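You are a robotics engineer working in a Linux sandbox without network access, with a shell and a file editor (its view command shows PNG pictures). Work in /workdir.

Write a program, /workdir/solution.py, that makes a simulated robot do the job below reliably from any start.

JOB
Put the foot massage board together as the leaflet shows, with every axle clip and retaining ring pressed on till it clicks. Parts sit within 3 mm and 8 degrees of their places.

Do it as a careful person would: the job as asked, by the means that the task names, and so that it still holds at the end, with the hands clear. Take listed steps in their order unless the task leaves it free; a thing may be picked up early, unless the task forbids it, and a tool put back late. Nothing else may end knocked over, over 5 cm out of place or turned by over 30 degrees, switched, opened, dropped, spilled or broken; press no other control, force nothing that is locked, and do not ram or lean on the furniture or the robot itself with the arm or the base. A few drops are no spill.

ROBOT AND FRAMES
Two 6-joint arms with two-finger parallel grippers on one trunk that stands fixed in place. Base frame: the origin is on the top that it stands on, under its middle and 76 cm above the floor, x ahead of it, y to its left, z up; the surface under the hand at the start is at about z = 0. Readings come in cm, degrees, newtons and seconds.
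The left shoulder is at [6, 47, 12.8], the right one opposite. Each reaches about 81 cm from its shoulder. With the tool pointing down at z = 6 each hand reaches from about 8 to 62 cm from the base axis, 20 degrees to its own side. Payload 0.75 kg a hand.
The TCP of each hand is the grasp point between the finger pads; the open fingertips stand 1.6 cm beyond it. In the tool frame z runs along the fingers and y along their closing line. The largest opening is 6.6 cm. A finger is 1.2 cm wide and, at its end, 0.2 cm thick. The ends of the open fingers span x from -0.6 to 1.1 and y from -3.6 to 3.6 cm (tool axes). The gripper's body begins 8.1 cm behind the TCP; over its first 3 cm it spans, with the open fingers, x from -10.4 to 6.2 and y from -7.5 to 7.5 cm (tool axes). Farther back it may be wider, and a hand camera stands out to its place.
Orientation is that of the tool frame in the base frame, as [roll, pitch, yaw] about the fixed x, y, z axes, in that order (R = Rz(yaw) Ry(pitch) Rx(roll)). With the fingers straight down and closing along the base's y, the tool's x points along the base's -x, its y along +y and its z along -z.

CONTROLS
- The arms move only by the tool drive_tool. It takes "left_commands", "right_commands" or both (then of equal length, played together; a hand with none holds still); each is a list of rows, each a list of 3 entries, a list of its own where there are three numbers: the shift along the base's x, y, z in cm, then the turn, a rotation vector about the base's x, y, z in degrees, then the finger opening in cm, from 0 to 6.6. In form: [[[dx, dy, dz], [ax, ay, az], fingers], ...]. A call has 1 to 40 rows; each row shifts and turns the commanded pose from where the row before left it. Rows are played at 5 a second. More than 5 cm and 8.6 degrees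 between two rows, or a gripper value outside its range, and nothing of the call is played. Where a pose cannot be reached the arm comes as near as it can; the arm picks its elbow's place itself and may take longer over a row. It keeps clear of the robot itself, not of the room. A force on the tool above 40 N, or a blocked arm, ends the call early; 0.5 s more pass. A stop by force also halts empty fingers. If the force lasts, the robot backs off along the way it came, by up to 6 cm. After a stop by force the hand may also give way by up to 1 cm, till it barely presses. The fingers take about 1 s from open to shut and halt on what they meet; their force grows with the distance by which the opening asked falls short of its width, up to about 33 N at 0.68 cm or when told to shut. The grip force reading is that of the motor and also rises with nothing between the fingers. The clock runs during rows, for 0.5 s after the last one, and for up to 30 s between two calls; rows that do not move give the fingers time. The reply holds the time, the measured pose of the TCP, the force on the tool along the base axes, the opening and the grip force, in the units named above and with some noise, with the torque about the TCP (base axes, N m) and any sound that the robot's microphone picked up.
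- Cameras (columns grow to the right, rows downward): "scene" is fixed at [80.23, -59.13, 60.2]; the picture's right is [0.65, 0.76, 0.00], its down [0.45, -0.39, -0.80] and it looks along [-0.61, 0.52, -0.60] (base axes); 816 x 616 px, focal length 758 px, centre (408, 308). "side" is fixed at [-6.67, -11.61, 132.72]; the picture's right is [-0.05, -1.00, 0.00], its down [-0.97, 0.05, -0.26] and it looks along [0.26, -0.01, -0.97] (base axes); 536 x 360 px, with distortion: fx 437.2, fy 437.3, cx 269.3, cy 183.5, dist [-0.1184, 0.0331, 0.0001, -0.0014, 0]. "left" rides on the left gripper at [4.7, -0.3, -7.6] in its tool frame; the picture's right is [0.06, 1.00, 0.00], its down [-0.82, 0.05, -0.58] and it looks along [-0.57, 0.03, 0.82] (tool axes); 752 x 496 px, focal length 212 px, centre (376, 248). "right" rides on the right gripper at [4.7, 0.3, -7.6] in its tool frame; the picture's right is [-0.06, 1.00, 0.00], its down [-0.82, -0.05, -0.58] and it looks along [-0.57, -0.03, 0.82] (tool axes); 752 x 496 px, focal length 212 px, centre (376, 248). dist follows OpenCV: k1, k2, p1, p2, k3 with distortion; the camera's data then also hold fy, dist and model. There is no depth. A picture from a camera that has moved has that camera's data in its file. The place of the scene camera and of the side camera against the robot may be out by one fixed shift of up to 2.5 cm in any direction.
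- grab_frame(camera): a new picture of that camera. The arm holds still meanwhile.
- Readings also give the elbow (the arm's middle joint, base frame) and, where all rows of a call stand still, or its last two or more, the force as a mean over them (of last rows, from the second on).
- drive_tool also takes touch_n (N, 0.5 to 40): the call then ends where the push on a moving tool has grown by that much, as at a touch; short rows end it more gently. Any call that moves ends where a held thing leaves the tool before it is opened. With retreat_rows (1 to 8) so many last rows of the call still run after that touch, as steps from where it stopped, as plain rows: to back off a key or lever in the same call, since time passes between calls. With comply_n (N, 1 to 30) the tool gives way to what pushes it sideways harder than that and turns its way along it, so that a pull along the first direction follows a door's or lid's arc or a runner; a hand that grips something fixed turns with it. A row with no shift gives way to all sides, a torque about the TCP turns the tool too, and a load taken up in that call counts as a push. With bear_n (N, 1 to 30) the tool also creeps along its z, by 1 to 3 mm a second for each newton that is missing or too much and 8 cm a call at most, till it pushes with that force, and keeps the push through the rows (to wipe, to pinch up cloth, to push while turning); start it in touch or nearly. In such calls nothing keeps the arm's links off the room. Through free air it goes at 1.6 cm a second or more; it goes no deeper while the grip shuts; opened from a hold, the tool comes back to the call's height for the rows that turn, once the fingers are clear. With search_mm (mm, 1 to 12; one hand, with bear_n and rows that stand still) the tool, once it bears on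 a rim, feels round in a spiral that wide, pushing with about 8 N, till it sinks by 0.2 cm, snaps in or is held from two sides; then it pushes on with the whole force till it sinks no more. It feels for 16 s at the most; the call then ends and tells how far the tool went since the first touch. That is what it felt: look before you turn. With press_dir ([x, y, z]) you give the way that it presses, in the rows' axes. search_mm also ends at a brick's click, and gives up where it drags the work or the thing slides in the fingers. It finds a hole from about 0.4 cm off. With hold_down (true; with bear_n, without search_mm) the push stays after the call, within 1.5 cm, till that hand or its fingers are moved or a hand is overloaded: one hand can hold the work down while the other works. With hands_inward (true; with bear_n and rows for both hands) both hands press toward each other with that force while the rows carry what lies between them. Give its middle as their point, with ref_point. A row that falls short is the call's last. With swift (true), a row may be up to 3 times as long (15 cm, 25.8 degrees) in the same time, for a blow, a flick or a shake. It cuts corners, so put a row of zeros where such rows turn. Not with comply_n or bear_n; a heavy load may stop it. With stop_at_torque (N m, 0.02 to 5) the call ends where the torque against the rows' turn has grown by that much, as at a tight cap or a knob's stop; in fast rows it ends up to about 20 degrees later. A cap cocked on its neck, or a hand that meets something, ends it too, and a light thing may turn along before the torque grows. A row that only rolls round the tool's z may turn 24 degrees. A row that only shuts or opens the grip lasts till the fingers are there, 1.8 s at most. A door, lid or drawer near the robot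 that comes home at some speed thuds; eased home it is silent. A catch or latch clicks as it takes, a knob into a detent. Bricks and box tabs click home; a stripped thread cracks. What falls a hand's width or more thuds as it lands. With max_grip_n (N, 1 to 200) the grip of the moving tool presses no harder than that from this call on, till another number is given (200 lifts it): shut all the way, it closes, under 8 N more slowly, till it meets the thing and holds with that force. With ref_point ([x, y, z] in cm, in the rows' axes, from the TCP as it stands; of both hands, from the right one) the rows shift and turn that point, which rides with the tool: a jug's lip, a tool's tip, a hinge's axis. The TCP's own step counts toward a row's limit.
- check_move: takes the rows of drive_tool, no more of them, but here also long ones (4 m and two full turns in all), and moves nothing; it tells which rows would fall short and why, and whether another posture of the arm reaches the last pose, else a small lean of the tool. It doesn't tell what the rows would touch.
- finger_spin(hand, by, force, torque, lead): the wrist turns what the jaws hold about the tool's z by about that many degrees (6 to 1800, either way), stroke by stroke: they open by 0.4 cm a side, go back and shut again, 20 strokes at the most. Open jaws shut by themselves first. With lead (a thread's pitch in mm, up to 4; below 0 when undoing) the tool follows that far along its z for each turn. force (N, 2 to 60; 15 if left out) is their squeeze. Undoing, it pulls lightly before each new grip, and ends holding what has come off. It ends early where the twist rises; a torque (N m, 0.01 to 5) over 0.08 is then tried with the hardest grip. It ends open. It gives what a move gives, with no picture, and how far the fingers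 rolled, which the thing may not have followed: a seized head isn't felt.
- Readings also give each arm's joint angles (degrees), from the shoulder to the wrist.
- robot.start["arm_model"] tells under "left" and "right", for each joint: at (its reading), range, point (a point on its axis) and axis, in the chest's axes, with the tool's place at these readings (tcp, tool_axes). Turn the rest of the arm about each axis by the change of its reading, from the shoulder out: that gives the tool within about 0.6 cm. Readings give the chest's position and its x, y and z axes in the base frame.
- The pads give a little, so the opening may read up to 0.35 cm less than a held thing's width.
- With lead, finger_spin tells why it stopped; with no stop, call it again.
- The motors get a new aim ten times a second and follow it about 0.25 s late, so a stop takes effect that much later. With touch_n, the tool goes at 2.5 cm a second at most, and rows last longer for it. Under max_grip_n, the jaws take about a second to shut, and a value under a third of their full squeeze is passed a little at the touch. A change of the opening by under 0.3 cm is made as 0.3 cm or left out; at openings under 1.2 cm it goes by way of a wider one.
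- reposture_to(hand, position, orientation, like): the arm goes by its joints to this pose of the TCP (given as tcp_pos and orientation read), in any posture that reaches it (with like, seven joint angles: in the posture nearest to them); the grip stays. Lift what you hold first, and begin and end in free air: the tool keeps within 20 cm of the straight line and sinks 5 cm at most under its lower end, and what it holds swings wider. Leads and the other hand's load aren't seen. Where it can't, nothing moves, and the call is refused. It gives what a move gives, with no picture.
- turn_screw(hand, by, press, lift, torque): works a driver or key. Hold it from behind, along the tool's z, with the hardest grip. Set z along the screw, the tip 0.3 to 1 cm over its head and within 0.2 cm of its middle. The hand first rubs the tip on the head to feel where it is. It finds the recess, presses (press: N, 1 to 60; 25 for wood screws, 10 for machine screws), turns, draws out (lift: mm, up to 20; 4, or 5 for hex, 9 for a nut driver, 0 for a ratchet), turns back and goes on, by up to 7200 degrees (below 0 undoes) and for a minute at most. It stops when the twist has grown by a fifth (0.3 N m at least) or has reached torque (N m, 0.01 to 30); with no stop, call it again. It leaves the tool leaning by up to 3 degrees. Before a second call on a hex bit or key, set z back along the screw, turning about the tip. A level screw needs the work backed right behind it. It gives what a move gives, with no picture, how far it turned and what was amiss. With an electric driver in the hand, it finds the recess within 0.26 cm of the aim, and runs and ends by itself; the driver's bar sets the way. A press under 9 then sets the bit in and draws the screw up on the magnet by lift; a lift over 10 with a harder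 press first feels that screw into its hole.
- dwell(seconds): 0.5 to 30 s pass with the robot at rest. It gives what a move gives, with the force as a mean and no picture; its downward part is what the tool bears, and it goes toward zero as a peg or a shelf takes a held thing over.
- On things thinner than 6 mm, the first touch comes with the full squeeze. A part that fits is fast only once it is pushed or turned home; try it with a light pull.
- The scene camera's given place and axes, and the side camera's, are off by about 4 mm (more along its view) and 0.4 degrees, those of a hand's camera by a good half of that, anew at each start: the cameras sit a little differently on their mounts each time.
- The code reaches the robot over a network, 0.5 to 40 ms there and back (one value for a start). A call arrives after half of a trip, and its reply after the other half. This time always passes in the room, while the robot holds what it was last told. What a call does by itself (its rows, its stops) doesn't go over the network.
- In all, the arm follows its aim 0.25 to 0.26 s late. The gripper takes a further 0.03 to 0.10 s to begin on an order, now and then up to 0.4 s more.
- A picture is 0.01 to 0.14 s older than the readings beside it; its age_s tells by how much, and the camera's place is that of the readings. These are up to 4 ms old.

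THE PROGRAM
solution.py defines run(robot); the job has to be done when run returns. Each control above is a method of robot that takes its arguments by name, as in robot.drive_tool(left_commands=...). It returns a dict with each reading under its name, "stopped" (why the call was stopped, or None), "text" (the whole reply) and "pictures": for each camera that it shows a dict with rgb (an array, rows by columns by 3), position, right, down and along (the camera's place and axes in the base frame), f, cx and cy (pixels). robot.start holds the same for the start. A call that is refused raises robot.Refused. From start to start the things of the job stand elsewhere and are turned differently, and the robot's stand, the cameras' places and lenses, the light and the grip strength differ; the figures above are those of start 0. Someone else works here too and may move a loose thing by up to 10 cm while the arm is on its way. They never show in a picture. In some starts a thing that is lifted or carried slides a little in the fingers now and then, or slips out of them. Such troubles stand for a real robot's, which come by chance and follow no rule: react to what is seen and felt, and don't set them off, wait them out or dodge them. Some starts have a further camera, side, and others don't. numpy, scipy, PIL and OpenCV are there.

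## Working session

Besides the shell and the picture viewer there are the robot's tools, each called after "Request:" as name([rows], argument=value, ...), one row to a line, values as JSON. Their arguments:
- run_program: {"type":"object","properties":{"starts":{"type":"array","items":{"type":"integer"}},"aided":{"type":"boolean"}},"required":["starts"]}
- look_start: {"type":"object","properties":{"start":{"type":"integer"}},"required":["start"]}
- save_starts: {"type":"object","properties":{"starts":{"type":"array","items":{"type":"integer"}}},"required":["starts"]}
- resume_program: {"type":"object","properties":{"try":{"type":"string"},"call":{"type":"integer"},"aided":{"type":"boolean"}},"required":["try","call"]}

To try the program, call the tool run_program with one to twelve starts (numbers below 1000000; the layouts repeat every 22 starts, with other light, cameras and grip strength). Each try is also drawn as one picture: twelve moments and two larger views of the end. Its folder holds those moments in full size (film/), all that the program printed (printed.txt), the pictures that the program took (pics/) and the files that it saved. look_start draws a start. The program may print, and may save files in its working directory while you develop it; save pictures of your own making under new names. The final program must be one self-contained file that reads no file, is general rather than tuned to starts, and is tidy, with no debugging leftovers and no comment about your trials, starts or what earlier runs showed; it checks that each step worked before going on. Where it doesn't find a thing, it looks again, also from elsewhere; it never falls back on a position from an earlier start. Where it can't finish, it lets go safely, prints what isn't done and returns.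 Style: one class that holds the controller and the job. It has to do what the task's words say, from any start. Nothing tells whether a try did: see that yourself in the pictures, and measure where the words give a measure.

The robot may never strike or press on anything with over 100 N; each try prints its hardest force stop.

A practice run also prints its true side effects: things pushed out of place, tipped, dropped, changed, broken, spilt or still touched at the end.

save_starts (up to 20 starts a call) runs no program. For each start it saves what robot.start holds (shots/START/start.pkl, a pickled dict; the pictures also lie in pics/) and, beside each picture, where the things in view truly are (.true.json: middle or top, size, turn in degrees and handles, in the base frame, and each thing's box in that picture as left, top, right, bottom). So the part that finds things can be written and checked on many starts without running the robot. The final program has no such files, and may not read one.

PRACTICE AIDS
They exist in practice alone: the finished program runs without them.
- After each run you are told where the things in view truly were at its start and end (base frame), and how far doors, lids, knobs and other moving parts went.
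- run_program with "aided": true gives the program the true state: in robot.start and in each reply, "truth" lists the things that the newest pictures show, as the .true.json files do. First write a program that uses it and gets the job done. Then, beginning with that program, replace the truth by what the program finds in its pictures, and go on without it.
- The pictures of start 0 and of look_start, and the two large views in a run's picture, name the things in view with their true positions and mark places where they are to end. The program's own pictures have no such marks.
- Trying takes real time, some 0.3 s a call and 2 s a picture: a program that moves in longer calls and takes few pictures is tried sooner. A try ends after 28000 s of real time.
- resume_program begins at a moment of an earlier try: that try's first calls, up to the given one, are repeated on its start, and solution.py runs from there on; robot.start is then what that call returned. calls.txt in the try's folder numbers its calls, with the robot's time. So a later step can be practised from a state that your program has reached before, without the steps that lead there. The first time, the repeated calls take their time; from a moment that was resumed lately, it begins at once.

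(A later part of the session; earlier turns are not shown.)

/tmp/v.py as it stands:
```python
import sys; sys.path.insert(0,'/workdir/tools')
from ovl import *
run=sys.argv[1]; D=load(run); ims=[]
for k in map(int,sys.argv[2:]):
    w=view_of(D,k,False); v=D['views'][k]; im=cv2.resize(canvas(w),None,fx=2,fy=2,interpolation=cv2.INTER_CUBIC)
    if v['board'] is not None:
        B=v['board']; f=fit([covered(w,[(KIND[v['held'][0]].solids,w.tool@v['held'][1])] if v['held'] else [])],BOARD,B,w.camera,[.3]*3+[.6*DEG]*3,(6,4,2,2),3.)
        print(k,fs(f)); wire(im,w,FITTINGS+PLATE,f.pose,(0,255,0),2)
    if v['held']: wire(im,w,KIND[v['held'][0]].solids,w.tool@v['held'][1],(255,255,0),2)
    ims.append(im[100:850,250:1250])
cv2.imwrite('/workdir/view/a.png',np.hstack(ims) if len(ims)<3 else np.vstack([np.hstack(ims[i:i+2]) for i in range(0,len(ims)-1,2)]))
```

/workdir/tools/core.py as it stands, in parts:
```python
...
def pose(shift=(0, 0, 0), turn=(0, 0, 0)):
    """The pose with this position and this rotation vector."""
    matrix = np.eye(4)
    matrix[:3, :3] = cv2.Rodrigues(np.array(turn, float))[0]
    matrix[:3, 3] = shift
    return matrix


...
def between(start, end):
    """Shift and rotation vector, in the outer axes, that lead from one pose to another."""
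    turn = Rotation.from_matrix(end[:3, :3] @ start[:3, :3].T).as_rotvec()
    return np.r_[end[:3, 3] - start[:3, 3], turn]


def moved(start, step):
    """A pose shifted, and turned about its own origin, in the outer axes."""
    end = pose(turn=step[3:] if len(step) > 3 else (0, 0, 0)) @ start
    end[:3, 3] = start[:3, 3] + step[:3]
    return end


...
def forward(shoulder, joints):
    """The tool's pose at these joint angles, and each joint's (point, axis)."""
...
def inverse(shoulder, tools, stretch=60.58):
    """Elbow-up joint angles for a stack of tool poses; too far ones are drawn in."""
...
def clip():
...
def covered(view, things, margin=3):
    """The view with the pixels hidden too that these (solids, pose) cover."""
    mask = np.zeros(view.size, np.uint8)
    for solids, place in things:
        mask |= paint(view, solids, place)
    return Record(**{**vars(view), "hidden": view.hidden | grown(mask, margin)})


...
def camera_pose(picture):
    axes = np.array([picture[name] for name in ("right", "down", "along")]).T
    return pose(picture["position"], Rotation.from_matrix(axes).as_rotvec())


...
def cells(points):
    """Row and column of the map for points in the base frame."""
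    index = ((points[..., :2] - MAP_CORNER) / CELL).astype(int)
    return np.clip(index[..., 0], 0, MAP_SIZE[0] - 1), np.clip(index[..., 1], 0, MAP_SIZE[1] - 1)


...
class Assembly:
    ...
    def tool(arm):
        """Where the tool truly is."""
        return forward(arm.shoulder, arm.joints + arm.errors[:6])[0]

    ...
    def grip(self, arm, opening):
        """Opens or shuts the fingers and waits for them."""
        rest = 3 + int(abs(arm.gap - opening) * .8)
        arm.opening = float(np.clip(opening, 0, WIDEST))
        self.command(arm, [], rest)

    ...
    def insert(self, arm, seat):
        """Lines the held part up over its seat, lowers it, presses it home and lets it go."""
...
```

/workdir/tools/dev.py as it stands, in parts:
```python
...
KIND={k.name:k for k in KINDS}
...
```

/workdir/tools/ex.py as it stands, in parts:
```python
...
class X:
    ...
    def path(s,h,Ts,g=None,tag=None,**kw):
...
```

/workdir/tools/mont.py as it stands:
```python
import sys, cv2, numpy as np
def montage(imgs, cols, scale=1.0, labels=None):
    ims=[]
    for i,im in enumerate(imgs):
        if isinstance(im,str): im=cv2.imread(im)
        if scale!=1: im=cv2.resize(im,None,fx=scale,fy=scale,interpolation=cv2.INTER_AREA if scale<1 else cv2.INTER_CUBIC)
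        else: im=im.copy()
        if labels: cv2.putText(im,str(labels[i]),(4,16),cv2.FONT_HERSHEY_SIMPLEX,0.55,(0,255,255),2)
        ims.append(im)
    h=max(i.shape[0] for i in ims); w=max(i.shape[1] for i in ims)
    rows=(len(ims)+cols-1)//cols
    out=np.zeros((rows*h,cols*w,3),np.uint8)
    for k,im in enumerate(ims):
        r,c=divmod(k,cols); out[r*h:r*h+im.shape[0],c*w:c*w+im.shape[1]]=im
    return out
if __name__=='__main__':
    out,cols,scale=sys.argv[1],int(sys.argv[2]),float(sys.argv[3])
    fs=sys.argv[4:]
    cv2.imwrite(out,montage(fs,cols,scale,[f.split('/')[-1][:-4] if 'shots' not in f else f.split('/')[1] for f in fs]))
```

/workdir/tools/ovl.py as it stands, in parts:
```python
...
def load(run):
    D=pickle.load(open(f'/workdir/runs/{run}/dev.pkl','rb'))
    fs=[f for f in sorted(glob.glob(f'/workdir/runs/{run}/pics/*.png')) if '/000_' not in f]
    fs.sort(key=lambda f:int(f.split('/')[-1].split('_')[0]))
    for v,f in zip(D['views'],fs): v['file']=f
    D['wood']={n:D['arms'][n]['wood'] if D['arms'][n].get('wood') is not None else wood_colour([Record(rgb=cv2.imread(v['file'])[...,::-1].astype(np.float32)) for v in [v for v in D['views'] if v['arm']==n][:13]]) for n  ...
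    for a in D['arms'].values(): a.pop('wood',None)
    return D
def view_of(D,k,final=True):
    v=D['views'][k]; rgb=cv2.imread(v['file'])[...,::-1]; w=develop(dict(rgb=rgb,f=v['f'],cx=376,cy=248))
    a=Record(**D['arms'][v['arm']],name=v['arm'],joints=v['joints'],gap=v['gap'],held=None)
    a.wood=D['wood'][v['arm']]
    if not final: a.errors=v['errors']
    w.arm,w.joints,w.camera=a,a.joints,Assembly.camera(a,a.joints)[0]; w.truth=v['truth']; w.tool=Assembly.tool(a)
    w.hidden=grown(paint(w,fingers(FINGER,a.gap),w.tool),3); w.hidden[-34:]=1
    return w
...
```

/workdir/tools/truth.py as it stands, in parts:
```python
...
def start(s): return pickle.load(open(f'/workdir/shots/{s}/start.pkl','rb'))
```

```bash
cd /workdir && awk '$1>=150 && $1<=190' runs/022_start12/trace.txt | cut -c1-210 | sed 's/  */ /g'; python /tmp/v.py 022_start12 43 47
```

```text
150 l rows 24 sum [ 12.55 -21.49 0.49] [ -0.09 3.44 -92.94] 0.0 pos [33.63, -2.45, 9.28] F [-8.9, 18.4, -2.1] q [64.3, 47.6, 0.0, 41.7, -10.2, 89.5, -112.6] gap 2.99
152 l rows 4 sum [-0.31 -0.24 0.24] [-2.93 -3.68 -0.06] 0.0 pos [33.5, -2.45, 7.26] F [11.1, -22.5, -0.2] q [65.2, 45.6, 0.0, 49.7, -12.4, 82.1, -110.4] gap 2.99
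153 l rows 3 sum [ 0.17 -0.4 -1.86] [ 0.99 0.45 -0.01] 0.0 pos [33.76, -3.0, 7.7] F [-9.0, 18.7, -2.7] q [65.3, 46.2, 0.0, 47.9, -12.5, 82.2, -110.4] gap 2.99
154 l rows 3 sum [-0.19 0.37 1.85] [-0.99 -0.45 -0.02] 0.0 pos [33.62, -2.68, 7.39] F [10.1, -21.7, -0.5] q [65.3, 46.2, 0.0, 48.4, -12.5, 82.6, -110.4] gap 2.99
156 l rows 2 sum [-0.26 0.2 -0.22] [ 0.56 0.26 -0.15] 0.0 pos [33.37, -2.44, 7.2] F [9.7, -20.4, -0.8] q [65.4, 45.6, 0.0, 49.8, -12.7, 82.2, -110.1] gap 2.99
157 l rows 3 sum [ 0.18 -0.4 -2.03] [ 1.12 0.51 -0.01] 0.0 pos [33.48, -2.72, 7.37] F [-8.7, 18.9, -2.0] q [65.5, 46.0, 0.0, 48.7, -12.7, 82.3, -110.1] gap 2.99
158 l rows 2 sum [-0.05 0.1 -0.85] [0.15 0.09 0.25] 0.0 pos [33.51, -2.87, 6.92] F [2.2, -3.8, 8.6] q [65.5, 46.1, 0.0, 49.6, -12.7, 81.0, -109.8] gap 2.99
159 l rows 3 sum [ 0.02 -0.09 2. ] [-2.07 -0.94 0.09] 0.0 pos [33.45, -2.77, 6.91] F [10.1, -20.7, 1.9] q [65.5, 45.4, 0.0, 50.8, -12.7, 80.2, -109.7] gap 2.99
160 l rows 3 sum [-0.12 0.23 -2.79] [2.2 1. 0.02] 0.0 pos [33.43, -2.73, 6.87] F [5.1, -12.0, 16.2] q [65.5, 45.3, 0.0, 51.2, -12.9, 79.9, -109.6] gap 2.99
161 l rows 5 sum [0 0 0] [0 0 0] 0.0 pos [33.43, -2.72, 6.87] F [4.4, -9.0, 14.2] q [65.6, 45.2, 0.0, 51.3, -12.9, 79.9, -109.6] gap 2.99
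162 l rows 7 sum [ 0.05 -0.05 6.82] [-2.36 -1.05 0.01] 0.0 pos [33.38, -2.62, 9.86] F [2.3, -3.6, -5.9] q [65.5, 45.1, 0.0, 45.7, -12.6, 86.2, -110.7] gap 2.99
163 l rows 6 sum [ 0.69 0.11 -2.46] [2.25 1.05 0.63] 0.0 pos [33.78, -2.65, 10.06] F [-9.7, 18.8, -4.3] q [65.1, 45.8, 0.0, 44.1, -12.4, 87.0, -110.9] gap 2.99
165 l rows 5 sum [-0.5 -0.06 -0.53] [-2.65 -1.75 -0.32] 0.0 pos [33.59, -2.57, 7.39] F [10.2, -21.4, 0.5] q [65.3, 45.0, 0.0, 50.7, -12.7, 80.7, -109.3] gap 2.99
166 l rows 3 sum [ 0.1 -0.29 -2.01] [ 1.28 0.58 -0.03] 0.0 pos [33.74, -2.91, 7.61] F [-7.5, 19.4, -3.1] q [65.4, 45.4, 0.0, 49.6, -13.1, 80.8, -109.1] gap 2.99
167 l rows 3 sum [-0.15 0.28 1.84] [-1.12 -0.51 -0.02] 0.0 pos [33.46, -2.55, 7.2] F [10.5, -22.2, 0.4] q [65.6, 44.8, 0.0, 51.4, -13.2, 80.3, -109.2] gap 2.99
168 l rows 3 sum [ 0.32 -0.26 -1.81] [1.02 0.47 0.18] 0.0 pos [33.59, -2.92, 7.58] F [-4.4, 7.1, 0.6] q [65.5, 45.1, 0.0, 50.2, -13.1, 80.4, -109.0] gap 2.99
169 l rows 3 sum [-0. 0.29 1.83] [-1.19 -0.55 0.12] 0.0 pos [33.53, -2.66, 7.17] F [8.6, -22.1, -0.8] q [65.5, 45.0, 0.0, 51.2, -13.2, 80.0, -109.0] gap 2.99
171 l rows 2 sum [-0.42 0.03 -0.02] [ 0.29 0.13 -0.38] 0.0 pos [33.4, -2.56, 7.24] F [9.7, -20.1, -1.2] q [65.6, 44.7, 0.0, 51.6, -13.0, 80.1, -109.0] gap 2.99
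172 l rows 3 sum [ 0.41 -0.18 -2.04] [1.24 0.56 0.31] 0.0 pos [33.51, -2.67, 7.31] F [-8.4, 16.7, -0.8] q [65.5, 44.8, 0.0, 51.2, -13.0, 80.1, -109.1] gap 2.99
173 l rows 2 sum [ 0.03 -0.09 -0.2 ] [ 0.05 0.02 -0.01] 0.0 pos [33.62, -2.85, 7.13] F [-8.7, 17.0, -0.9] q [65.5, 45.3, 0.0, 50.6, -13.0, 80.1, -109.1] gap 2.99
174 l rows 3 sum [-0.13 0.19 1.83] [-1.2 -0.55 -0.04] 0.0 pos [33.58, -2.67, 7.17] F [1.9, -5.9, -3.2] q [65.4, 45.3, 0.0, 50.5, -13.0, 80.7, -109.3] gap 2.99
175 l rows 3 sum [-0.14 -0.27 -2.03] [ 1.44 0.66 -0.24] 0.0 pos [33.6, -2.78, 6.95] F [-8.1, 18.1, -2.0] q [65.5, 45.6, 0.0, 50.4, -13.0, 80.4, -109.1] gap 2.99
176 l rows 2 sum [-0.22 0.24 -0.83] [0.51 0.25 0.17] 0.0 pos [33.58, -2.78, 6.89] F [5.2, -14.2, 14.6] q [65.6, 45.3, 0.0, 51.3, -13.4, 79.6, -108.9] gap 2.99
177 l rows 5 sum [0 0 0] [0 0 0] 0.0 pos [33.58, -2.78, 6.89] F [5.0, -12.7, 13.2] q [65.6, 45.2, 0.0, 51.3, -13.4, 79.5, -108.9] gap 2.99
178 l rows 7 sum [ 0.07 -0.03 6.83] [-2.45 -1.15 0.01] 0.0 pos [33.41, -2.61, 10.27] F [0.9, -1.6, -5.5] q [65.6, 44.7, 0.0, 45.6, -13.1, 86.4, -110.2] gap 2.99
179 l rows 6 sum [ 0.78 0.2 -3.33] [ 2.02 0.2 -0.01] 0.0 pos [33.95, -2.73, 9.87] F [-0.3, -1.4, 3.5] q [65.3, 44.7, 0.0, 46.6, -13.4, 84.3, -110.2] gap 2.99
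181 l rows 5 sum [-0.49 0.06 0.08] [-2.56 0.19 0.05] 0.0 pos [33.57, -2.44, 7.44] F [9.5, -20.8, -0.3] q [65.3, 44.1, 0.0, 52.2, -12.9, 79.6, -109.1] gap 2.99
182 l rows 3 sum [ 0.15 -0.4 -2.01] [ 1.15 0.53 -0.03] 0.0 pos [33.63, -2.91, 7.58] F [-8.9, 18.3, -2.7] q [65.3, 44.5, 0.0, 51.2, -12.4, 79.3, -109.1] gap 2.99
183 l rows 3 sum [0. 0.33 1.82] [-1.16 -0.54 0.14] 0.0 pos [33.56, -2.57, 7.27] F [9.1, -20.4, -0.6] q [65.2, 44.2, 0.0, 52.4, -12.5, 79.0, -109.1] gap 2.99
184 l rows 3 sum [ 0.16 -0.26 -1.84] [1.15 0.53 0.03] 0.0 pos [33.79, -2.78, 7.69] F [-7.5, 17.2, -2.8] q [65.1, 44.3, 0.0, 51.5, -12.6, 79.2, -109.2] gap 2.99
186 l rows 3 sum [-0.56 0.21 1.25] [-1.02 -0.94 -0.56] 0.0 pos [33.45, -2.41, 6.72] F [10.1, -18.9, -1.3] q [65.4, 43.8, 0.0, 54.2, -13.0, 77.7, -108.8] gap 2.99
187 l rows 3 sum [ 0.15 -0.44 -1.86] [ 0.98 0.45 -0.04] 0.0 pos [33.6, -2.83, 6.98] F [-7.8, 18.9, -2.9] q [65.4, 44.4, 0.0, 52.6, -13.0, 78.0, -108.8] gap 2.99
188 l rows 2 sum [-0.18 0.39 -0.56] [ 0.95 0.43 -0. ] 0.0 pos [33.55, -2.77, 6.89] F [6.6, -13.8, 13.0] q [65.5, 44.2, 0.0, 53.2, -13.3, 77.7, -108.7] gap 2.99
189 l rows 2 sum [-0.17 -0.09 -0.39] [-0.16 -0.06 -0.09] 0.0 pos [33.55, -2.76, 6.9] F [4.6, -12.0, 15.5] q [65.6, 43.9, 0.0, 53.9, -13.4, 77.0, -108.4] gap 2.99
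190 l rows 5 sum [0 0 0] [0 0 0] 0.0 pos [33.55, -2.76, 6.9] F [4.5, -10.3, 14.1] q [65.6, 43.8, 0.0, 53.9, -13.5, 77.0, -108.4] gap 2.99
43 0.76 n364 h0.02 [ 0.07 -0.03  0.02] [-0.28  0.06  0.06]
47 0.75 n307 h-0.04 [ 0.05 -0.04 -0.01] [-0.2   0.04  0.02]
```

View /workdir/view/a.png

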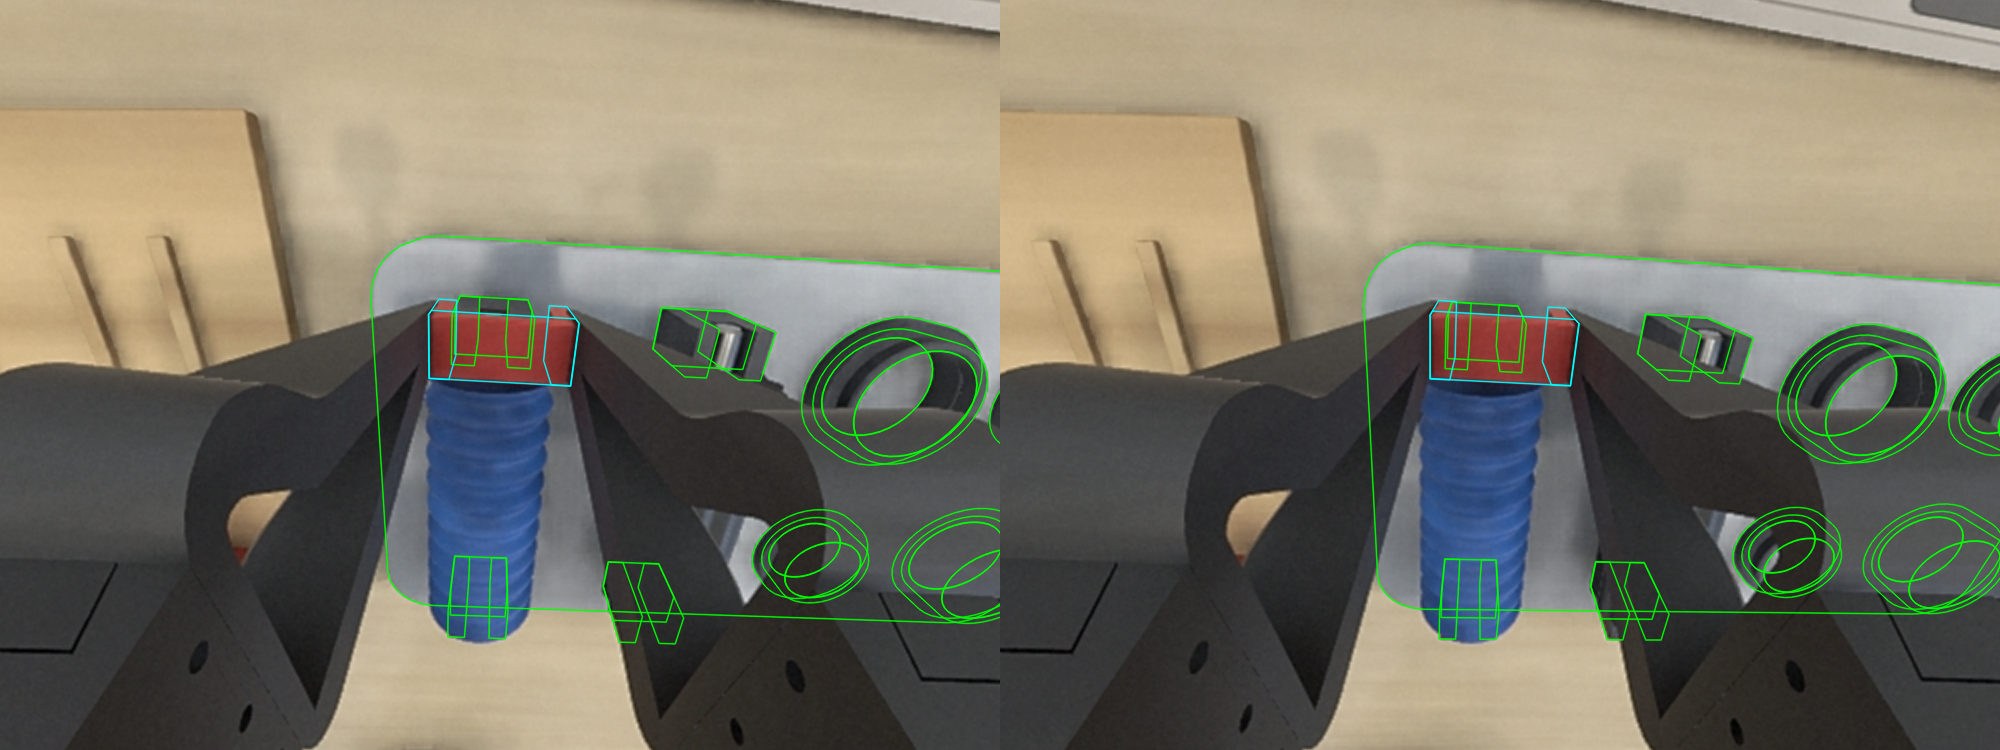

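```bash
cd /workdir && cat > /tmp/g.py <<'E'
import sys; sys.path.insert(0,'/workdir/tools')
from ovl import *
D=load('022_start12'); A=D['arms']['left']
for k in range(42,48):
    v=D['views'][k]; w=view_of(D,k,False); kind=KIND['axle clip']
    read=forward(A['shoulder'],v['joints'])[0]
    nxt=D['views'][k+1]; grip=nxt['held'][1]
    f=fit([covered(w,[(kind.solids,w.tool@v['held'][1])]+[(KIND[n].solids,v['board']@KIND[n].seats[i]) for n,i in v['mounted']])],BOARD,v['board'],w.camera,[.3]*3+[.6*DEG]*3,(6,4,2,2),3.)
    P=inv(f.pose)@w.tool@grip
    print(k,v['n'],'read',read[:3,3],'q',v['joints']/DEG,'tool',w.tool[:3,3],'clip in board',P[:3,3],between(np.eye(4),P)[3:]/DEG,'board',f.pose[:3,3],'grip',grip[:3,3])
E
python /tmp/g.py
```

```text
42 151 read [33.82 -2.68  9.31] q [-64.26  48.77  39.53  10.08  90.65 112.78] tool [33.58 -3.64  9.02] clip in board [-10.06   5.91   8.08] [-2.65  0.88 -0.16] board [ 27.78 -13.6    0.06] grip [ 0.15 -0.04  0.97]
43 155 read [33.75 -2.95  7.41] q [-65.2   47.11  46.6   12.39  83.49 110.57] tool [33.5  -3.88  7.12] clip in board [-9.8  5.9  6.2] [-0.01  0.18 -0.5 ] board [ 27.78 -13.58   0.03] grip [ 0.13 -0.05  0.97]
44 164 read [33.97 -2.89 10.05] q [-64.98  46.89  41.98  12.3   88.03 111.19] tool [33.75 -3.86  9.76] clip in board [-9.84  6.06  8.85] [-0.66  0.68 -0.02] board [ 27.84 -13.59   0.02] grip [ 0.13 -0.05  0.99]
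45 170 read [33.72 -2.93  7.18] q [-65.42  45.96  49.31  13.04  80.98 109.29] tool [33.48 -3.87  6.89] clip in board [-9.83  5.82  6.03] [-0.25  0.09  0.03] board [ 27.84 -13.6    0.01] grip [ 0.13 -0.05  0.94]
46 180 read [34.12 -2.97  9.89] q [-65.2   45.73  44.64  13.28  85.29 110.44] tool [33.9  -3.94  9.61] clip in board [-9.72  6.21  8.66] [0.95 0.19 0.1 ] board [ 27.85 -13.58   0.02] grip [ 0.09 -0.05  1.04]
47 185 read [33.98 -3.06  7.7 ] q [-65.01  45.27  49.55  12.42  80.15 109.41] tool [33.76 -4.01  7.45] clip in board [-9.68  6.07  6.47] [ 0.05 -0.68  0.21] board [ 27.86 -13.6    0.04] grip [ 0.1  -0.06  1.01]
```

```bash
cd /workdir && cat > /tmp/g.py <<'E'
import sys; sys.path.insert(0,'/workdir/tools')
from ovl import *
for n in range(0,40):
    try: st=pickle.load(open(f'/workdir/shots/{n}/start.pkl','rb'))
    except Exception: continue
    out=''
    for name in('left','right'):
        sh=np.add(st["chest position"], st["arm_model"][name]["point"][1])
        T=pose(st[name+'_tcp_pos'],Rotation.from_euler("xyz", st[name+"_orientation"], degrees=True).as_rotvec())
        q=inverse(sh,T); d=between(T,forward(sh,q)[0]); M=inv(T)@camera_pose(st['pictures'][name])
        out+=' %s d %.2f el %.0f/%.0f M %s sh %s'%(name[0],norm(d[:3]),q[2]/DEG,st[name+'_joint angles'][3],M[:3,3],sh)
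    print(n,out)
E
python /tmp/g.py
```

```text
0  l d 0.00 el 17/16 M [ 4.67 -0.43 -7.73] sh [ 6.01 47.   12.81] r d 0.00 el 92/92 M [ 4.74  0.17 -7.55] sh [  6.01 -47.    12.81]
1  l d 0.00 el 99/99 M [ 4.58 -0.19 -7.67] sh [ 6.   46.98 12.82] r d 0.00 el 78/78 M [ 4.61  0.22 -7.52] sh [  6.   -47.02  12.82]
2  l d 0.00 el 99/99 M [ 4.55 -0.27 -7.7 ] sh [ 6.01 47.02 12.8 ] r d 0.00 el 95/95 M [ 4.65  0.23 -7.54] sh [  6.01 -46.98  12.8 ]
3  l d 0.00 el 30/30 M [ 4.84 -0.2  -7.72] sh [ 5.99 47.   12.81] r d 0.00 el 73/73 M [ 4.72  0.37 -7.53] sh [  5.99 -47.    12.81]
4  l d 0.00 el 89/89 M [ 4.66 -0.4  -7.66] sh [ 6.01 47.01 12.81] r d 0.00 el 100/100 M [ 4.7   0.21 -7.56] sh [  6.01 -46.99  12.81]
5  l d 0.00 el 90/90 M [ 4.67 -0.2  -7.66] sh [ 6.01 47.02 12.8 ] r d 0.00 el 106/106 M [ 4.66  0.32 -7.57] sh [  6.01 -46.98  12.8 ]
6  l d 0.00 el 81/81 M [ 4.6  -0.28 -7.7 ] sh [ 5.98 46.98 12.81] r d 0.00 el 95/95 M [ 4.63  0.24 -7.56] sh [  5.98 -47.02  12.81]
7  l d 0.00 el 86/86 M [ 4.56 -0.28 -7.69] sh [ 6.   46.99 12.79] r d 0.00 el 102/102 M [ 4.6   0.2  -7.53] sh [  6.   -47.01  12.79]
8  l d 0.00 el 99/99 M [ 4.57 -0.24 -7.69] sh [ 5.98 47.   12.79] r d 0.00 el 87/87 M [ 4.61  0.2  -7.57] sh [  5.98 -47.    12.79]
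9  l d 0.00 el 92/92 M [ 4.58 -0.26 -7.67] sh [ 6.   46.99 12.8 ] r d 0.00 el 102/102 M [ 4.62  0.25 -7.56] sh [  6.   -47.01  12.8 ]
10  l d 0.00 el 23/23 M [ 4.75 -0.17 -7.69] sh [ 5.99 47.02 12.78] r d 0.00 el 86/86 M [ 4.7   0.36 -7.56] sh [  5.99 -46.98  12.78]
11  l d 0.00 el 89/89 M [ 4.87 -0.2  -7.71] sh [ 6.01 46.99 12.81] r d 0.00 el 104/104 M [ 4.73  0.36 -7.55] sh [  6.01 -47.01  12.81]
12  l d 0.00 el 89/89 M [ 4.63 -0.42 -7.7 ] sh [ 5.99 46.99 12.79] r d 0.00 el 100/100 M [ 4.7   0.21 -7.55] sh [  5.99 -47.01  12.79]
13  l d 0.00 el 80/80 M [ 4.58 -0.3  -7.69] sh [ 6.   47.02 12.8 ] r d 0.00 el 90/90 M [ 4.66  0.24 -7.54] sh [  6.   -46.98  12.8 ]
14  l d 0.00 el 26/26 M [ 4.65 -0.22 -7.66] sh [ 6.01 47.01 12.81] r d 0.00 el 101/101 M [ 4.64  0.29 -7.56] sh [  6.01 -46.99  12.81]
15  l d 0.00 el 87/87 M [ 4.71 -0.44 -7.72] sh [ 6.02 47.   12.81] r d 0.00 el 100/100 M [ 4.75  0.18 -7.55] sh [  6.02 -47.    12.81]
17  l d 0.00 el 99/99 M [ 4.82 -0.23 -7.67] sh [ 6.   47.01 12.79] r d 0.00 el 91/91 M [ 4.78  0.35 -7.54] sh [  6.   -46.99  12.79]
18  l d 0.00 el 82/82 M [ 4.77 -0.2  -7.66] sh [ 5.99 46.99 12.82] r d 0.00 el 94/94 M [ 4.69  0.35 -7.57] sh [  5.99 -47.01  12.82]
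19  l d 0.00 el 99/99 M [ 4.75 -0.42 -7.66] sh [ 5.99 46.97 12.82] r d 0.00 el 84/84 M [ 4.76  0.24 -7.57] sh [  5.99 -47.03  12.82]
20  l d 0.00 el 88/88 M [ 4.57 -0.37 -7.72] sh [ 5.99 47.02 12.79] r d 0.00 el 102/102 M [ 4.64  0.23 -7.56] sh [  5.99 -46.98  12.79]
21  l d 0.00 el 89/88 M [ 4.77 -0.33 -7.68] sh [ 6.01 47.01 12.82] r d 0.00 el 98/98 M [ 4.79  0.27 -7.55] sh [  6.01 -46.99  12.82]
22  l d 0.00 el 99/99 M [ 4.68 -0.15 -7.7 ] sh [ 6.02 47.01 12.8 ] r d 0.00 el 92/92 M [ 4.65  0.36 -7.52] sh [  6.02 -46.99  12.8 ]
23  l d 0.00 el 99/99 M [ 4.79 -0.16 -7.68] sh [ 5.99 47.   12.8 ] r d 0.00 el 88/88 M [ 4.72  0.35 -7.53] sh [  5.99 -47.    12.8 ]
24  l d 0.00 el 99/99 M [ 4.8  -0.19 -7.69] sh [ 6.   46.99 12.81] r d 0.00 el 90/90 M [ 4.75  0.36 -7.54] sh [  6.   -47.01  12.81]
26  l d 0.00 el 82/82 M [ 4.84 -0.29 -7.69] sh [ 6.01 47.02 12.81] r d 0.00 el 94/94 M [ 4.8   0.36 -7.55] sh [  6.01 -46.98  12.81]
27  l d 0.00 el 14/9 M [ 4.59 -0.29 -7.67] sh [ 6.  47.  12.8] r d 0.00 el 93/93 M [ 4.64  0.22 -7.56] sh [  6.  -47.   12.8]
28  l d 0.00 el 91/91 M [ 4.56 -0.35 -7.71] sh [ 6.  47.  12.8] r d 0.00 el 100/100 M [ 4.65  0.19 -7.54] sh [  6.  -47.   12.8]
29  l d 0.00 el 84/84 M [ 4.59 -0.22 -7.69] sh [ 5.98 47.   12.81] r d 0.00 el 98/98 M [ 4.6   0.27 -7.56] sh [  5.98 -47.    12.81]
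30  l d 0.00 el 99/99 M [ 4.73 -0.14 -7.68] sh [ 6.   47.02 12.78] r d 0.00 el 90/90 M [ 4.67  0.37 -7.55] sh [  6.   -46.98  12.78]
31  l d 0.00 el 93/93 M [ 4.76 -0.18 -7.65] sh [ 5.99 47.01 12.78] r d 0.00 el 112/112 M [ 4.69  0.36 -7.58] sh [  5.99 -46.99  12.78]
32  l d 0.00 el 33/33 M [ 4.77 -0.18 -7.7 ] sh [ 6.01 47.   12.8 ] r d 0.00 el 90/90 M [ 4.71  0.36 -7.55] sh [  6.01 -47.    12.8 ]
33  l d 0.00 el 99/99 M [ 4.81 -0.31 -7.68] sh [ 5.99 47.02 12.8 ] r d 0.00 el 83/83 M [ 4.77  0.32 -7.55] sh [  5.99 -46.98  12.8 ]
34  l d 0.00 el 88/88 M [ 4.63 -0.19 -7.7 ] sh [ 6.01 47.01 12.8 ] r d 0.00 el 98/98 M [ 4.64  0.32 -7.54] sh [  6.01 -46.99  12.8 ]
35  l d 0.00 el 99/99 M [ 4.66 -0.16 -7.71] sh [ 6.01 47.   12.79] r d 0.00 el 92/92 M [ 4.69  0.35 -7.55] sh [  6.01 -47.    12.79]
36  l d 0.00 el 90/90 M [ 4.76 -0.37 -7.71] sh [ 6.01 47.   12.81] r d 0.00 el 95/94 M [ 4.79  0.24 -7.55] sh [  6.01 -47.    12.81]
37  l d 0.00 el 24/24 M [ 4.6  -0.27 -7.68] sh [ 6.01 47.   12.81] r d 0.00 el 109/108 M [ 4.61  0.28 -7.57] sh [  6.01 -47.    12.81]
38  l d 0.00 el 36/36 M [ 4.86 -0.3  -7.69] sh [ 6.03 47.01 12.78] r d 0.00 el 88/88 M [ 4.78  0.33 -7.55] sh [  6.03 -46.99  12.78]
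39  l d 0.00 el 86/86 M [ 4.79 -0.32 -7.73] sh [ 5.98 47.01 12.79] r d 0.00 el 98/98 M [ 4.76  0.29 -7.54] sh [  5.98 -46.99  12.79]
```

```bash
cd /workdir && cat > /tmp/g.py <<'E'
import sys,re; sys.path.insert(0,'/workdir/tools')
from ovl import *
for run in sys.argv[2:]:
  D=load(run); TR={}
  for l in open(f'/workdir/runs/{run}/trace.txt'):
    TR[int(l.split()[0])]=(l.split()[1],np.array(eval(re.search(r'pos (\[.*?\])',l).group(1))),np.array(eval(re.search(r'q (\[.*?\])',l).group(1))))
  out={'left':[],'right':[]}
  for k,v in enumerate(D['views']):
    if v['n']-1 not in TR or v['tag']=='extra': continue
    a,p,q=TR[v['n']-1]
    if a!=v['arm'][0]: continue
    A=D['arms'][v['arm']]; T=forward(A['shoulder'],v['joints'])[0]; d=T[:3,3]-p
    out[v['arm']].append(np.r_[d,T[:3,:3].T@d])
    if sys.argv[1]=='v' and k%3==0: print(k,a,v['tag'],'base',d,'tool',T[:3,:3].T@d,'dq',v['joints']/DEG-q[[0,1,3,4,5,6]]*(np.array([-1,1,1,-1,1,-1])),np.round(v['joints']/DEG))
  for a in out: o=np.array(out[a]); print(run,a,'mean',o.mean(0),'sd',o.std(0))
E
python /tmp/g.py v 022_start12;  python /tmp/g.py q 022_start19 022_start7 022_start20
```

```text
0 l sweep base [ 0.2  -0.08  0.02] tool [-0.08  0.2  -0.02] dq [ 0.18  0.42 -0.3  -0.14 -0.05  0.17] [-25. -35. 118.  -0.  97.  64.]
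3 l sweep base [ 0.19 -0.05 -0.01] tool [-0.05  0.19  0.01] dq [ 0.01  0.49 -0.42 -0.12  0.04 -0.03] [-11. -19. 106.  -0.  92.  79.]
6 l sweep base [ 0.21 -0.06 -0.01] tool [-0.06  0.21  0.01] dq [ 0.26  0.36 -0.55 -0.1   0.17  0.21] [-52.  11.  74.  -0.  96.  38.]
9 r sweep base [-0.08 -0.09  0.02] tool [ 0.09  0.08 -0.02] dq [  49.96   -0.21    0.08    0.57    0.1  -129.96] [ 25. -36. 119.   0.  97. -65.]
12 r sweep base [-0.08 -0.09  0.  ] tool [ 0.09  0.09 -0.  ] dq [  26.16   -0.11    0.14   -0.23    0.02 -154.48] [ 13. -19. 107.  -0.  92. -77.]
15 r sweep base [-0.08 -0.1  -0.  ] tool [0.1  0.08 0.  ] dq [104.93  -0.28   0.39  -0.29  -0.14 -75.4 ] [ 52.  11.  74.  -0.  96. -38.]
18 l study base [ 0.18 -0.02 -0.02] tool [-0.08  0.16  0.04] dq [ 0.22  0.21 -0.41 -0.1   0.11  0.17] [-69.  34.  43.   2.  86.  -3.]
21 l study base [ 0.16 -0.05 -0.04] tool [-0.09  0.13  0.08] dq [ 0.2   0.28 -0.47 -0.13  0.13  0.13] [-69.  37.  56.   1.  65.  -2.]
24 r study base [-0.07 -0.09  0.01] tool [ 0.12  0.01 -0.  ] dq [114.38  -0.22   0.26  -1.37  -0.16   1.49] [57. 10. 75. -1. 96.  1.]
27 r study base [-0.09 -0.06 -0.01] tool [ 0.09  0.04 -0.04] dq [115.41  -0.2    0.22  -2.16  -0.11   2.09] [ 58. -10. 121.  -1.  45.   1.]
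30 l pick base [-0.04  0.01 -0.01] tool [0.04 0.02 0.01] dq [ 0.01 -0.09  0.1  -0.02 -0.08 -0.08] [-55.  25.  84.   1.  74. -61.]
33 l insert base [-0.01  0.02 -0.02] tool [0.01 0.02 0.02] dq [ 0.07 -0.07  0.11 -0.05 -0.07 -0.03] [-65.  36.  65.  -3.  73. -67.]
36 l pick base [ 0.02  0.02 -0.03] tool [-0.01  0.01  0.04] dq [ 0.08 -0.04  0.02 -0.03 -0.04  0.04] [-56.   8. 110.  17.  58. -71.]
39 l done base [ 0.04 -0.02 -0.03] tool [-0.02 -0.01  0.04] dq [-0.    0.03 -0.02  0.01 -0.   -0.06] [-73.  47.  43.  15.  80. -77.]
42 l insert base [ 0.19 -0.23  0.03] tool [ 0.18  0.24 -0.01] dq [ 0.04  1.17 -2.17 -0.12  1.15  0.18] [-64.  49.  40.  10.  91. 113.]
45 l insert base [ 0.19 -0.27  0.01] tool [0.17 0.28 0.03] dq [ 0.08  0.96 -1.89 -0.16  0.98  0.29] [-65.  46.  49.  13.  81. 109.]
48 l lay base [-0.09 -0.    0.02] tool [0.09 0.02 0.  ] dq [-0.14 -0.11  0.01 -0.02  0.03 -0.14] [-75.  14. 106. -13.  66. -88.]
51 r insert base [-0.01 -0.15  0.02] tool [-0.    0.15 -0.02] dq [ 116.89   -0.24    0.3    -3.5     0.02 -241.3 ] [  58.   37.   60.   -2.   85. -121.]
54 l pick base [ 0.19 -0.   -0.01] tool [-0.02  0.19  0.02] dq [ 0.28  0.12 -0.21 -0.06  0.08  0.25] [-67.  14. 100.   1.  68.  18.]
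57 l insert base [-0.01 -0.01 -0.04] tool [ 0.01 -0.01  0.04] dq [-0.01 -0.07  0.07  0.03 -0.11 -0.01] [-71.  40.  58.  -0.  85. -75.]
60 l pick base [ 0.2  -0.25  0.08] tool [0.19 0.26 0.06] dq [ 0.33  0.35 -0.75 -0.26  0.11  0.56] [-84.  19. 103.  45.  64.  71.]
63 r pick base [-0.07 -0.07 -0.01] tool [0.1  0.   0.03] dq [159.65  -0.22   0.26   8.15  -0.21  65.1 ] [80. 31. 76.  4. 82. 33.]
69 l insert base [ 0.08  0.03 -0.01] tool [-0.05  0.02  0.07] dq [ 0.12 -0.13  0.18 -0.01 -0.09 -0.07] [-90.  54.  42.  48.  90. -99.]
72 r pick base [-0.09 -0.03 -0.01] tool [0.08 0.04 0.01] dq [85.99 -0.23  0.17 -1.    0.01 -4.3 ] [ 43. -21. 140.  -0.  62.  -2.]
75 r insert base [-0.08 -0.02  0.03] tool [ 0.07  0.04 -0.03] dq [100.63  -0.13   0.15  -2.15  -0.11  13.49] [ 50.  14. 104.  -1.  63.   7.]
78 r pick base [-0.09 -0.05 -0.02] tool [0.06 0.05 0.06] dq [ 58.94  -0.26   0.15 -33.91  -0.04 -48.57] [ 29. -13. 140. -17.  81. -24.]
81 r done base [-0.09 -0.05 -0.02] tool [0.09 0.05 0.02] dq [108.03  -0.16   0.17  -4.7   -0.09 -10.98] [ 54.  -5. 120.  -2.  67.  -5.]
84 r insert base [-0.05 -0.05 -0.02] tool [0.07 0.02 0.02] dq [119.04  -0.15   0.28  -2.49  -0.15   1.04] [ 60.   6. 112.  -1.  62.   1.]
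87 r pick base [-0.02 -0.04 -0.03] tool [ 0.03 -0.03  0.03] dq [40.57 -0.09  0.15 -2.18 -0.11 10.85] [ 20. -15. 135.  -1.  60.   5.]
90 r insert base [-0.08 -0.07 -0.01] tool [0.11 0.01 0.01] dq [87.19 -0.2   0.28 -2.61 -0.18 -0.4 ] [ 44.   7. 115.  -1.  58.  -0.]
93 r pick base [-0.08 -0.03 -0.03] tool [0.08 0.01 0.03] dq [67.81 -0.18  0.21 -3.74 -0.05  5.29] [ 34.  -9. 130.  -2.  59.   3.]
96 r pick base [-0.11 -0.12 -0.01] tool [0.04 0.15 0.04] dq [  23.36   -0.19    0.1   -48.42   -0.06 -191.78] [ 12.   3. 119. -24.  59. -96.]
99 r insert base [-0.09 -0.06  0.02] tool [0.07 0.09 0.01] dq [125.82  -0.18   0.3  -29.07  -0.14 -42.58] [ 63.  16. 108. -14.  84. -21.]
102 r insert base [ 0.   -0.01 -0.03] tool [-0.   -0.    0.03] dq [119.61   0.01   0.09  -3.13  -0.11 121.96] [ 60.   6. 112.  -2.  63.  61.]
105 r pick base [-0.06 -0.06 -0.01] tool [0.08 0.02 0.03] dq [ 24.65  -0.16   0.12 -17.75  -0.05 -82.31] [ 12. -14. 135.  -9.  66. -41.]
022_start12 left mean [ 0.13 -0.08  0.    0.01  0.15  0.03] sd [0.09 0.11 0.03 0.09 0.11 0.03]
022_start12 right mean [-0.06 -0.06 -0.01  0.07  0.04  0.02] sd [0.03 0.04 0.02 0.03 0.05 0.02]
022_start19 left mean [ 0.06 -0.14  0.03 -0.13  0.09  0.02] sd [0.06 0.07 0.02 0.08 0.05 0.04]
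022_start19 right mean [-0.06  0.01 -0.01 -0.02  0.06  0.02] sd [0.04 0.03 0.02 0.03 0.04 0.02]
022_start7 left mean [ 0.1   0.07  0.01  0.11  0.09 -0.01] sd [0.06 0.09 0.04 0.06 0.08 0.02]
022_start7 right mean [-0.02 -0.09  0.02  0.1   0.01 -0.02] sd [0.04 0.06 0.02 0.04 0.03 0.02]
022_start20 left mean [ 0.21  0.06 -0.03  0.07  0.21  0.02] sd [0.05 0.03 0.02 0.03 0.04 0.02]
022_start20 right mean [ 0.   -0.12 -0.01  0.12  0.01  0.01] sd [0.03 0.05 0.02 0.05 0.03 0.02]
```

```bash
cd /workdir && cat > /tmp/g.py <<'E'
import sys,re,json; sys.path.insert(0,'/workdir/tools')
from ovl import *
from scipy.optimize import least_squares
for run in sys.argv[1:]:
  D=load(run); TR={}
  for l in open(f'/workdir/runs/{run}/trace.txt'):
    TR[int(l.split()[0])]=(l.split()[1],np.array(eval(re.search(r'pos (\[.*?\])',l).group(1))),np.array(eval(re.search(r'q (\[.*?\])',l).group(1))))
  for name in('left','right'):
    A=D['arms'][name]; data=[]
    for k,v in enumerate(D['views']):
      if v['n']-1 not in TR or v['tag']=='extra' or v['arm']!=name: continue
      a,p,q=TR[v['n']-1]
      if a!=name[0]: continue
      q=q[[0,1,3,4,5,6]]*(np.array([-1,1,1,-1,1,-1]) if a=='l' else 1)*DEG
      T=forward(A['shoulder'],q)[0]; e=T[:3,3]-p; T[:3,3]=p
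      data.append((T,forward(A['shoulder'],v['joints'])[0]@A['mount'],e))
    def res(x):
      out=[]
      for T,C,_ in data:
        P=moved(T@A['mount']@pose(x[:3],x[3:6]),x[6:12]); out.append(between(P,C)*np.r_[1,1,1,[1/DEG/5]*3])
      return np.ravel(out)
    r=least_squares(res,np.zeros(12)); f=r.fun.reshape(-1,6)*[1,1,1,5,5,5]
    print(run,name,len(data),'tool',r.x[:3],r.x[3:6]/DEG,'base',r.x[6:9],r.x[9:]/DEG,'sd',f.std(0).round(3)*10,'max',abs(f[:,:3]).max(),'fk',np.mean([d[2] for d in data],0))
E
python /tmp/g.py 022_start12 022_start19 022_start7 022_start20; ls runs/022_start12/; sed -n 1,6p runs/022_start12/calls.txt | cut -c1-300
```

```text
022_start12 left 45 tool [ 0.14 -0.14  0.07] [-0.07 -0.   -0.05] base [ 0.07 -0.12  0.13] [-0.01  0.05  0.02] sd [0.16 0.15 0.15 0.41 0.34 0.43] max 0.04464983853333848 fk [-0.   -0.   -0.02]
022_start12 right 59 tool [ 0.07 -0.02 -0.02] [-0.14 -0.04  0.12] base [-0.01 -0.09 -0.03] [-0.02  0.04  0.05] sd [0.18 0.16 0.19 0.43 0.43 0.37] max 0.05449714834496433 fk [-0.01 -0.01 -0.02]
022_start19 left 33 tool [ 0.12 -0.02  0.11] [-0.08 -0.13 -0.05] base [-0.04 -0.11  0.11] [ 0.09 -0.02  0.06] sd [0.13 0.14 0.15 0.48 0.41 0.41] max 0.03731809589628554 fk [-0.01 -0.03  0.01]
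022_start19 right 73 tool [0.05 0.05 0.02] [-0.04 -0.17  0.07] base [-0.06 -0.05 -0.03] [ 0.08 -0.02  0.09] sd [0.17 0.17 0.14 0.47 0.37 0.44] max 0.0476891561318773 fk [-0.01 -0.04  0.01]
022_start7 left 25 tool [ 0.   -0.19  0.01] [-0.07  0.06 -0.05] base [0.13 0.   0.12] [ 0.01  0.05 -0.03] sd [0.17 0.17 0.15 0.4  0.35 0.42] max 0.045692905898842895 fk [-0.   -0.   -0.02]
022_start7 right 79 tool [ 0.08 -0.07 -0.09] [-0.14  0.   -0.06] base [ 0.08 -0.05 -0.02] [ 0.01  0.06 -0.07] sd [0.18 0.17 0.15 0.42 0.34 0.42] max 0.047509030254005324 fk [-0.   -0.02 -0.02]
022_start20 left 76 tool [ 0.1  -0.2   0.04] [-0.01  0.05 -0.19] base [ 0.13 -0.07  0.13] [ 0.04 -0.05 -0.13] sd [0.16 0.14 0.15 0.41 0.43 0.37] max 0.040689115371657536 fk [-0.01  0.03 -0.02]
022_start20 right 137 tool [ 0.06 -0.06 -0.04] [-0.06  0.05 -0.08] base [ 0.05 -0.08 -0.01] [ 0.04 -0.02 -0.08] sd [0.17 0.18 0.15 0.44 0.38 0.47] max 0.052069358471916516 fk [-0.01  0.02 -0.02]
calls.txt
ck_0_0.pkl
ck_1_0.pkl
ck_2_0.pkl
ck_2_1.pkl
ck_2_2.pkl
ck_2_3.pkl
ck_3_0.pkl
ck_3_1.pkl
ck_4_0.pkl
ck_4_1.pkl
ck_5_0.pkl
ck_5_1.pkl
ck_6_0.pkl
ck_6_1.pkl
dev.pkl
film
film.png
log.txt
pics
printed.txt
solution.py
trace.txt
1 3.2 s drive_tool
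2 8.2 s drive_tool
3 8.2 s grab_frame
4 10.3 s drive_tool
5 10.4 s grab_frame
6 12.9 s drive_tool
```

```bash
cd /workdir
cat > /tmp/fixj.py <<'E'
import sys,re,json; sys.path.insert(0,'/workdir/tools')
from ovl import *
from scipy.optimize import least_squares
def fixed(run):
  D=load(run); TR={}
  for l in open(f'/workdir/runs/{run}/trace.txt'):
    TR[int(l.split()[0])]=(l.split()[1],np.array(eval(re.search(r'pos (\[.*?\])',l).group(1))),np.array(eval(re.search(r'q (\[.*?\])',l).group(1))))
  for n,name in enumerate(('left','right')):
    A=D['arms'][name]; data=[]
    for k,v in enumerate(D['views']):
      if v['n']-1 not in TR or v['tag']=='extra' or v['arm']!=name: continue
      a,p,q=TR[v['n']-1]
      if a!=name[0]: continue
      q=q[[0,1,3,4,5,6]]*(np.array([-1,1,1,-1,1,-1]) if a=='l' else 1)*DEG
      T=forward(A['shoulder'],q)[0]; T[:3,3]=p
      data.append((T,forward(A['shoulder'],v['joints'])[0]@A['mount']))
    def res(x): return np.ravel([between(moved(T@A['mount']@pose(x[:3],x[3:6]),x[6:9]),C)*np.r_[1,1,1,[1/DEG/5]*3] for T,C in data])
    x=least_squares(res,np.zeros(9)).x
    f=lambda j: inverse(A['shoulder'],moved(forward(A['shoulder'],j)[0]@A['mount'],-x[6:9])@inv(A['mount']@pose(x[:3],x[3:6])))
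    for s in D['sightings']:
      if s.arm==n: s.joints=f(s.joints)
    for v in D['views']:
      if v['arm']==name: v['joints']=f(v['joints'])
  return D
E
sed -i 's/    D=load(run)/    from fixj import fixed; D=fixed(run)/' /tmp/cal2.py
python /tmp/cal2.py 022_start20 022_start19 > /tmp/o1 & python /tmp/cal2.py 022_start12 022_start7 > /tmp/o2; wait; cat /tmp/o1 /tmp/o2
```

```text
start20 l 33  :50 z:49 sa:43 li:46 ax:45 sc:47 ti:43 ti+sa:36 ti+li:40 ti+ax:41 ti+sc:39 ti+z:41 [ 0.21 -0.1   0.25] [-0.    0.3   0.15  0.18 -3.22 -2.56]
start20 r 42  :205 z:203 sa:163 li:203 ax:181 sc:171 ti:95 ti+sa:87 ti+li:91 ti+ax:93 ti+sc:85 ti+z:94 [-0.24 -0.45 -0.08] [ 0.   -0.05  0.38 -2.08 -0.34  3.53]
start19 l 27  :61 z:60 sa:60 li:53 ax:49 sc:54 ti:53 ti+sa:51 ti+li:47 ti+ax:47 ti+sc:45 ti+z:52 [ 0.13 -0.13 -0.07] [ 0.    0.4  -0.54  1.47 -0.56 -0.98]
start19 r 48  :144 z:142 sa:141 li:135 ax:132 sc:136 ti:135 ti+sa:128 ti+li:129 ti+ax:129 ti+sc:127 ti+z:133 [-0.16 -0.   -0.09] [ 0.   -0.18  0.18 -1.61 -0.7  -0.03]
start12 l 37  :145 z:143 sa:137 li:138 ax:131 sc:138 ti:110 ti+sa:106 ti+li:101 ti+ax:109 ti+sc:102 ti+z:110 [ 0.11 -0.32  0.04] [ 0.    0.01  0.48 -2.19 -2.63  3.7 ]
start12 r 38  :78 z:74 sa:75 li:70 ax:70 sc:71 ti:77 ti+sa:73 ti+li:69 ti+ax:70 ti+sc:69 ti+z:72 [-0.09 -0.01 -0.2 ] [-0.   -0.29  0.06  0.97 -0.41 -0.83]
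start7 l 18  :56 z:55 sa:48 li:49 ax:47 sc:48 ti:31 ti+sa:26 ti+li:26 ti+ax:29 ti+sc:26 ti+z:30 [ 0.43 -0.23 -0.13] [-0.    0.06 -0.34  1.93 -0.48  0.36]
start7 r 57  :117 z:116 sa:116 li:113 ax:113 sc:114 ti:104 ti+sa:103 ti+li:101 ti+ax:103 ti+sc:101 ti+z:103 [-0.1   0.19 -0.08] [ 0.   -0.33  0.21 -0.79 -1.1  -1.08]
```

```bash
cd /workdir && cat > /tmp/m.py <<'E'
import sys; sys.path.insert(0,'/workdir/tools')
from ovl import *
ims=[]
for spec in sys.argv[1:]:
    run,i=spec.split(':'); D=load(run); g=D['grounds'][int(i)].astype(np.float32)
    im=cv2.applyColorMap(np.uint8(np.clip(np.sqrt(g/18),0,1)*255),cv2.COLORMAP_JET); im[g<.05]=40
    for v in D['views'][::-1]:
        if len(v['loose'])>=13:
            for n,P in v['loose']: r,c=cells(P[:3,3]); cv2.circle(im,(int(c),int(r)),9,(255,255,255),1)
            break
    ims.append(im[::-1,::-1][60:])
cv2.imwrite('/workdir/view/a.png',np.vstack([np.hstack(ims[i:i+2]) for i in range(0,len(ims)-1,2)]))
E
python /tmp/m.py 022_start20:0 022_start20:3 022_start20:-1 022_start19:0 022_start12:0 022_start7:0
```

```text
(no output)
```

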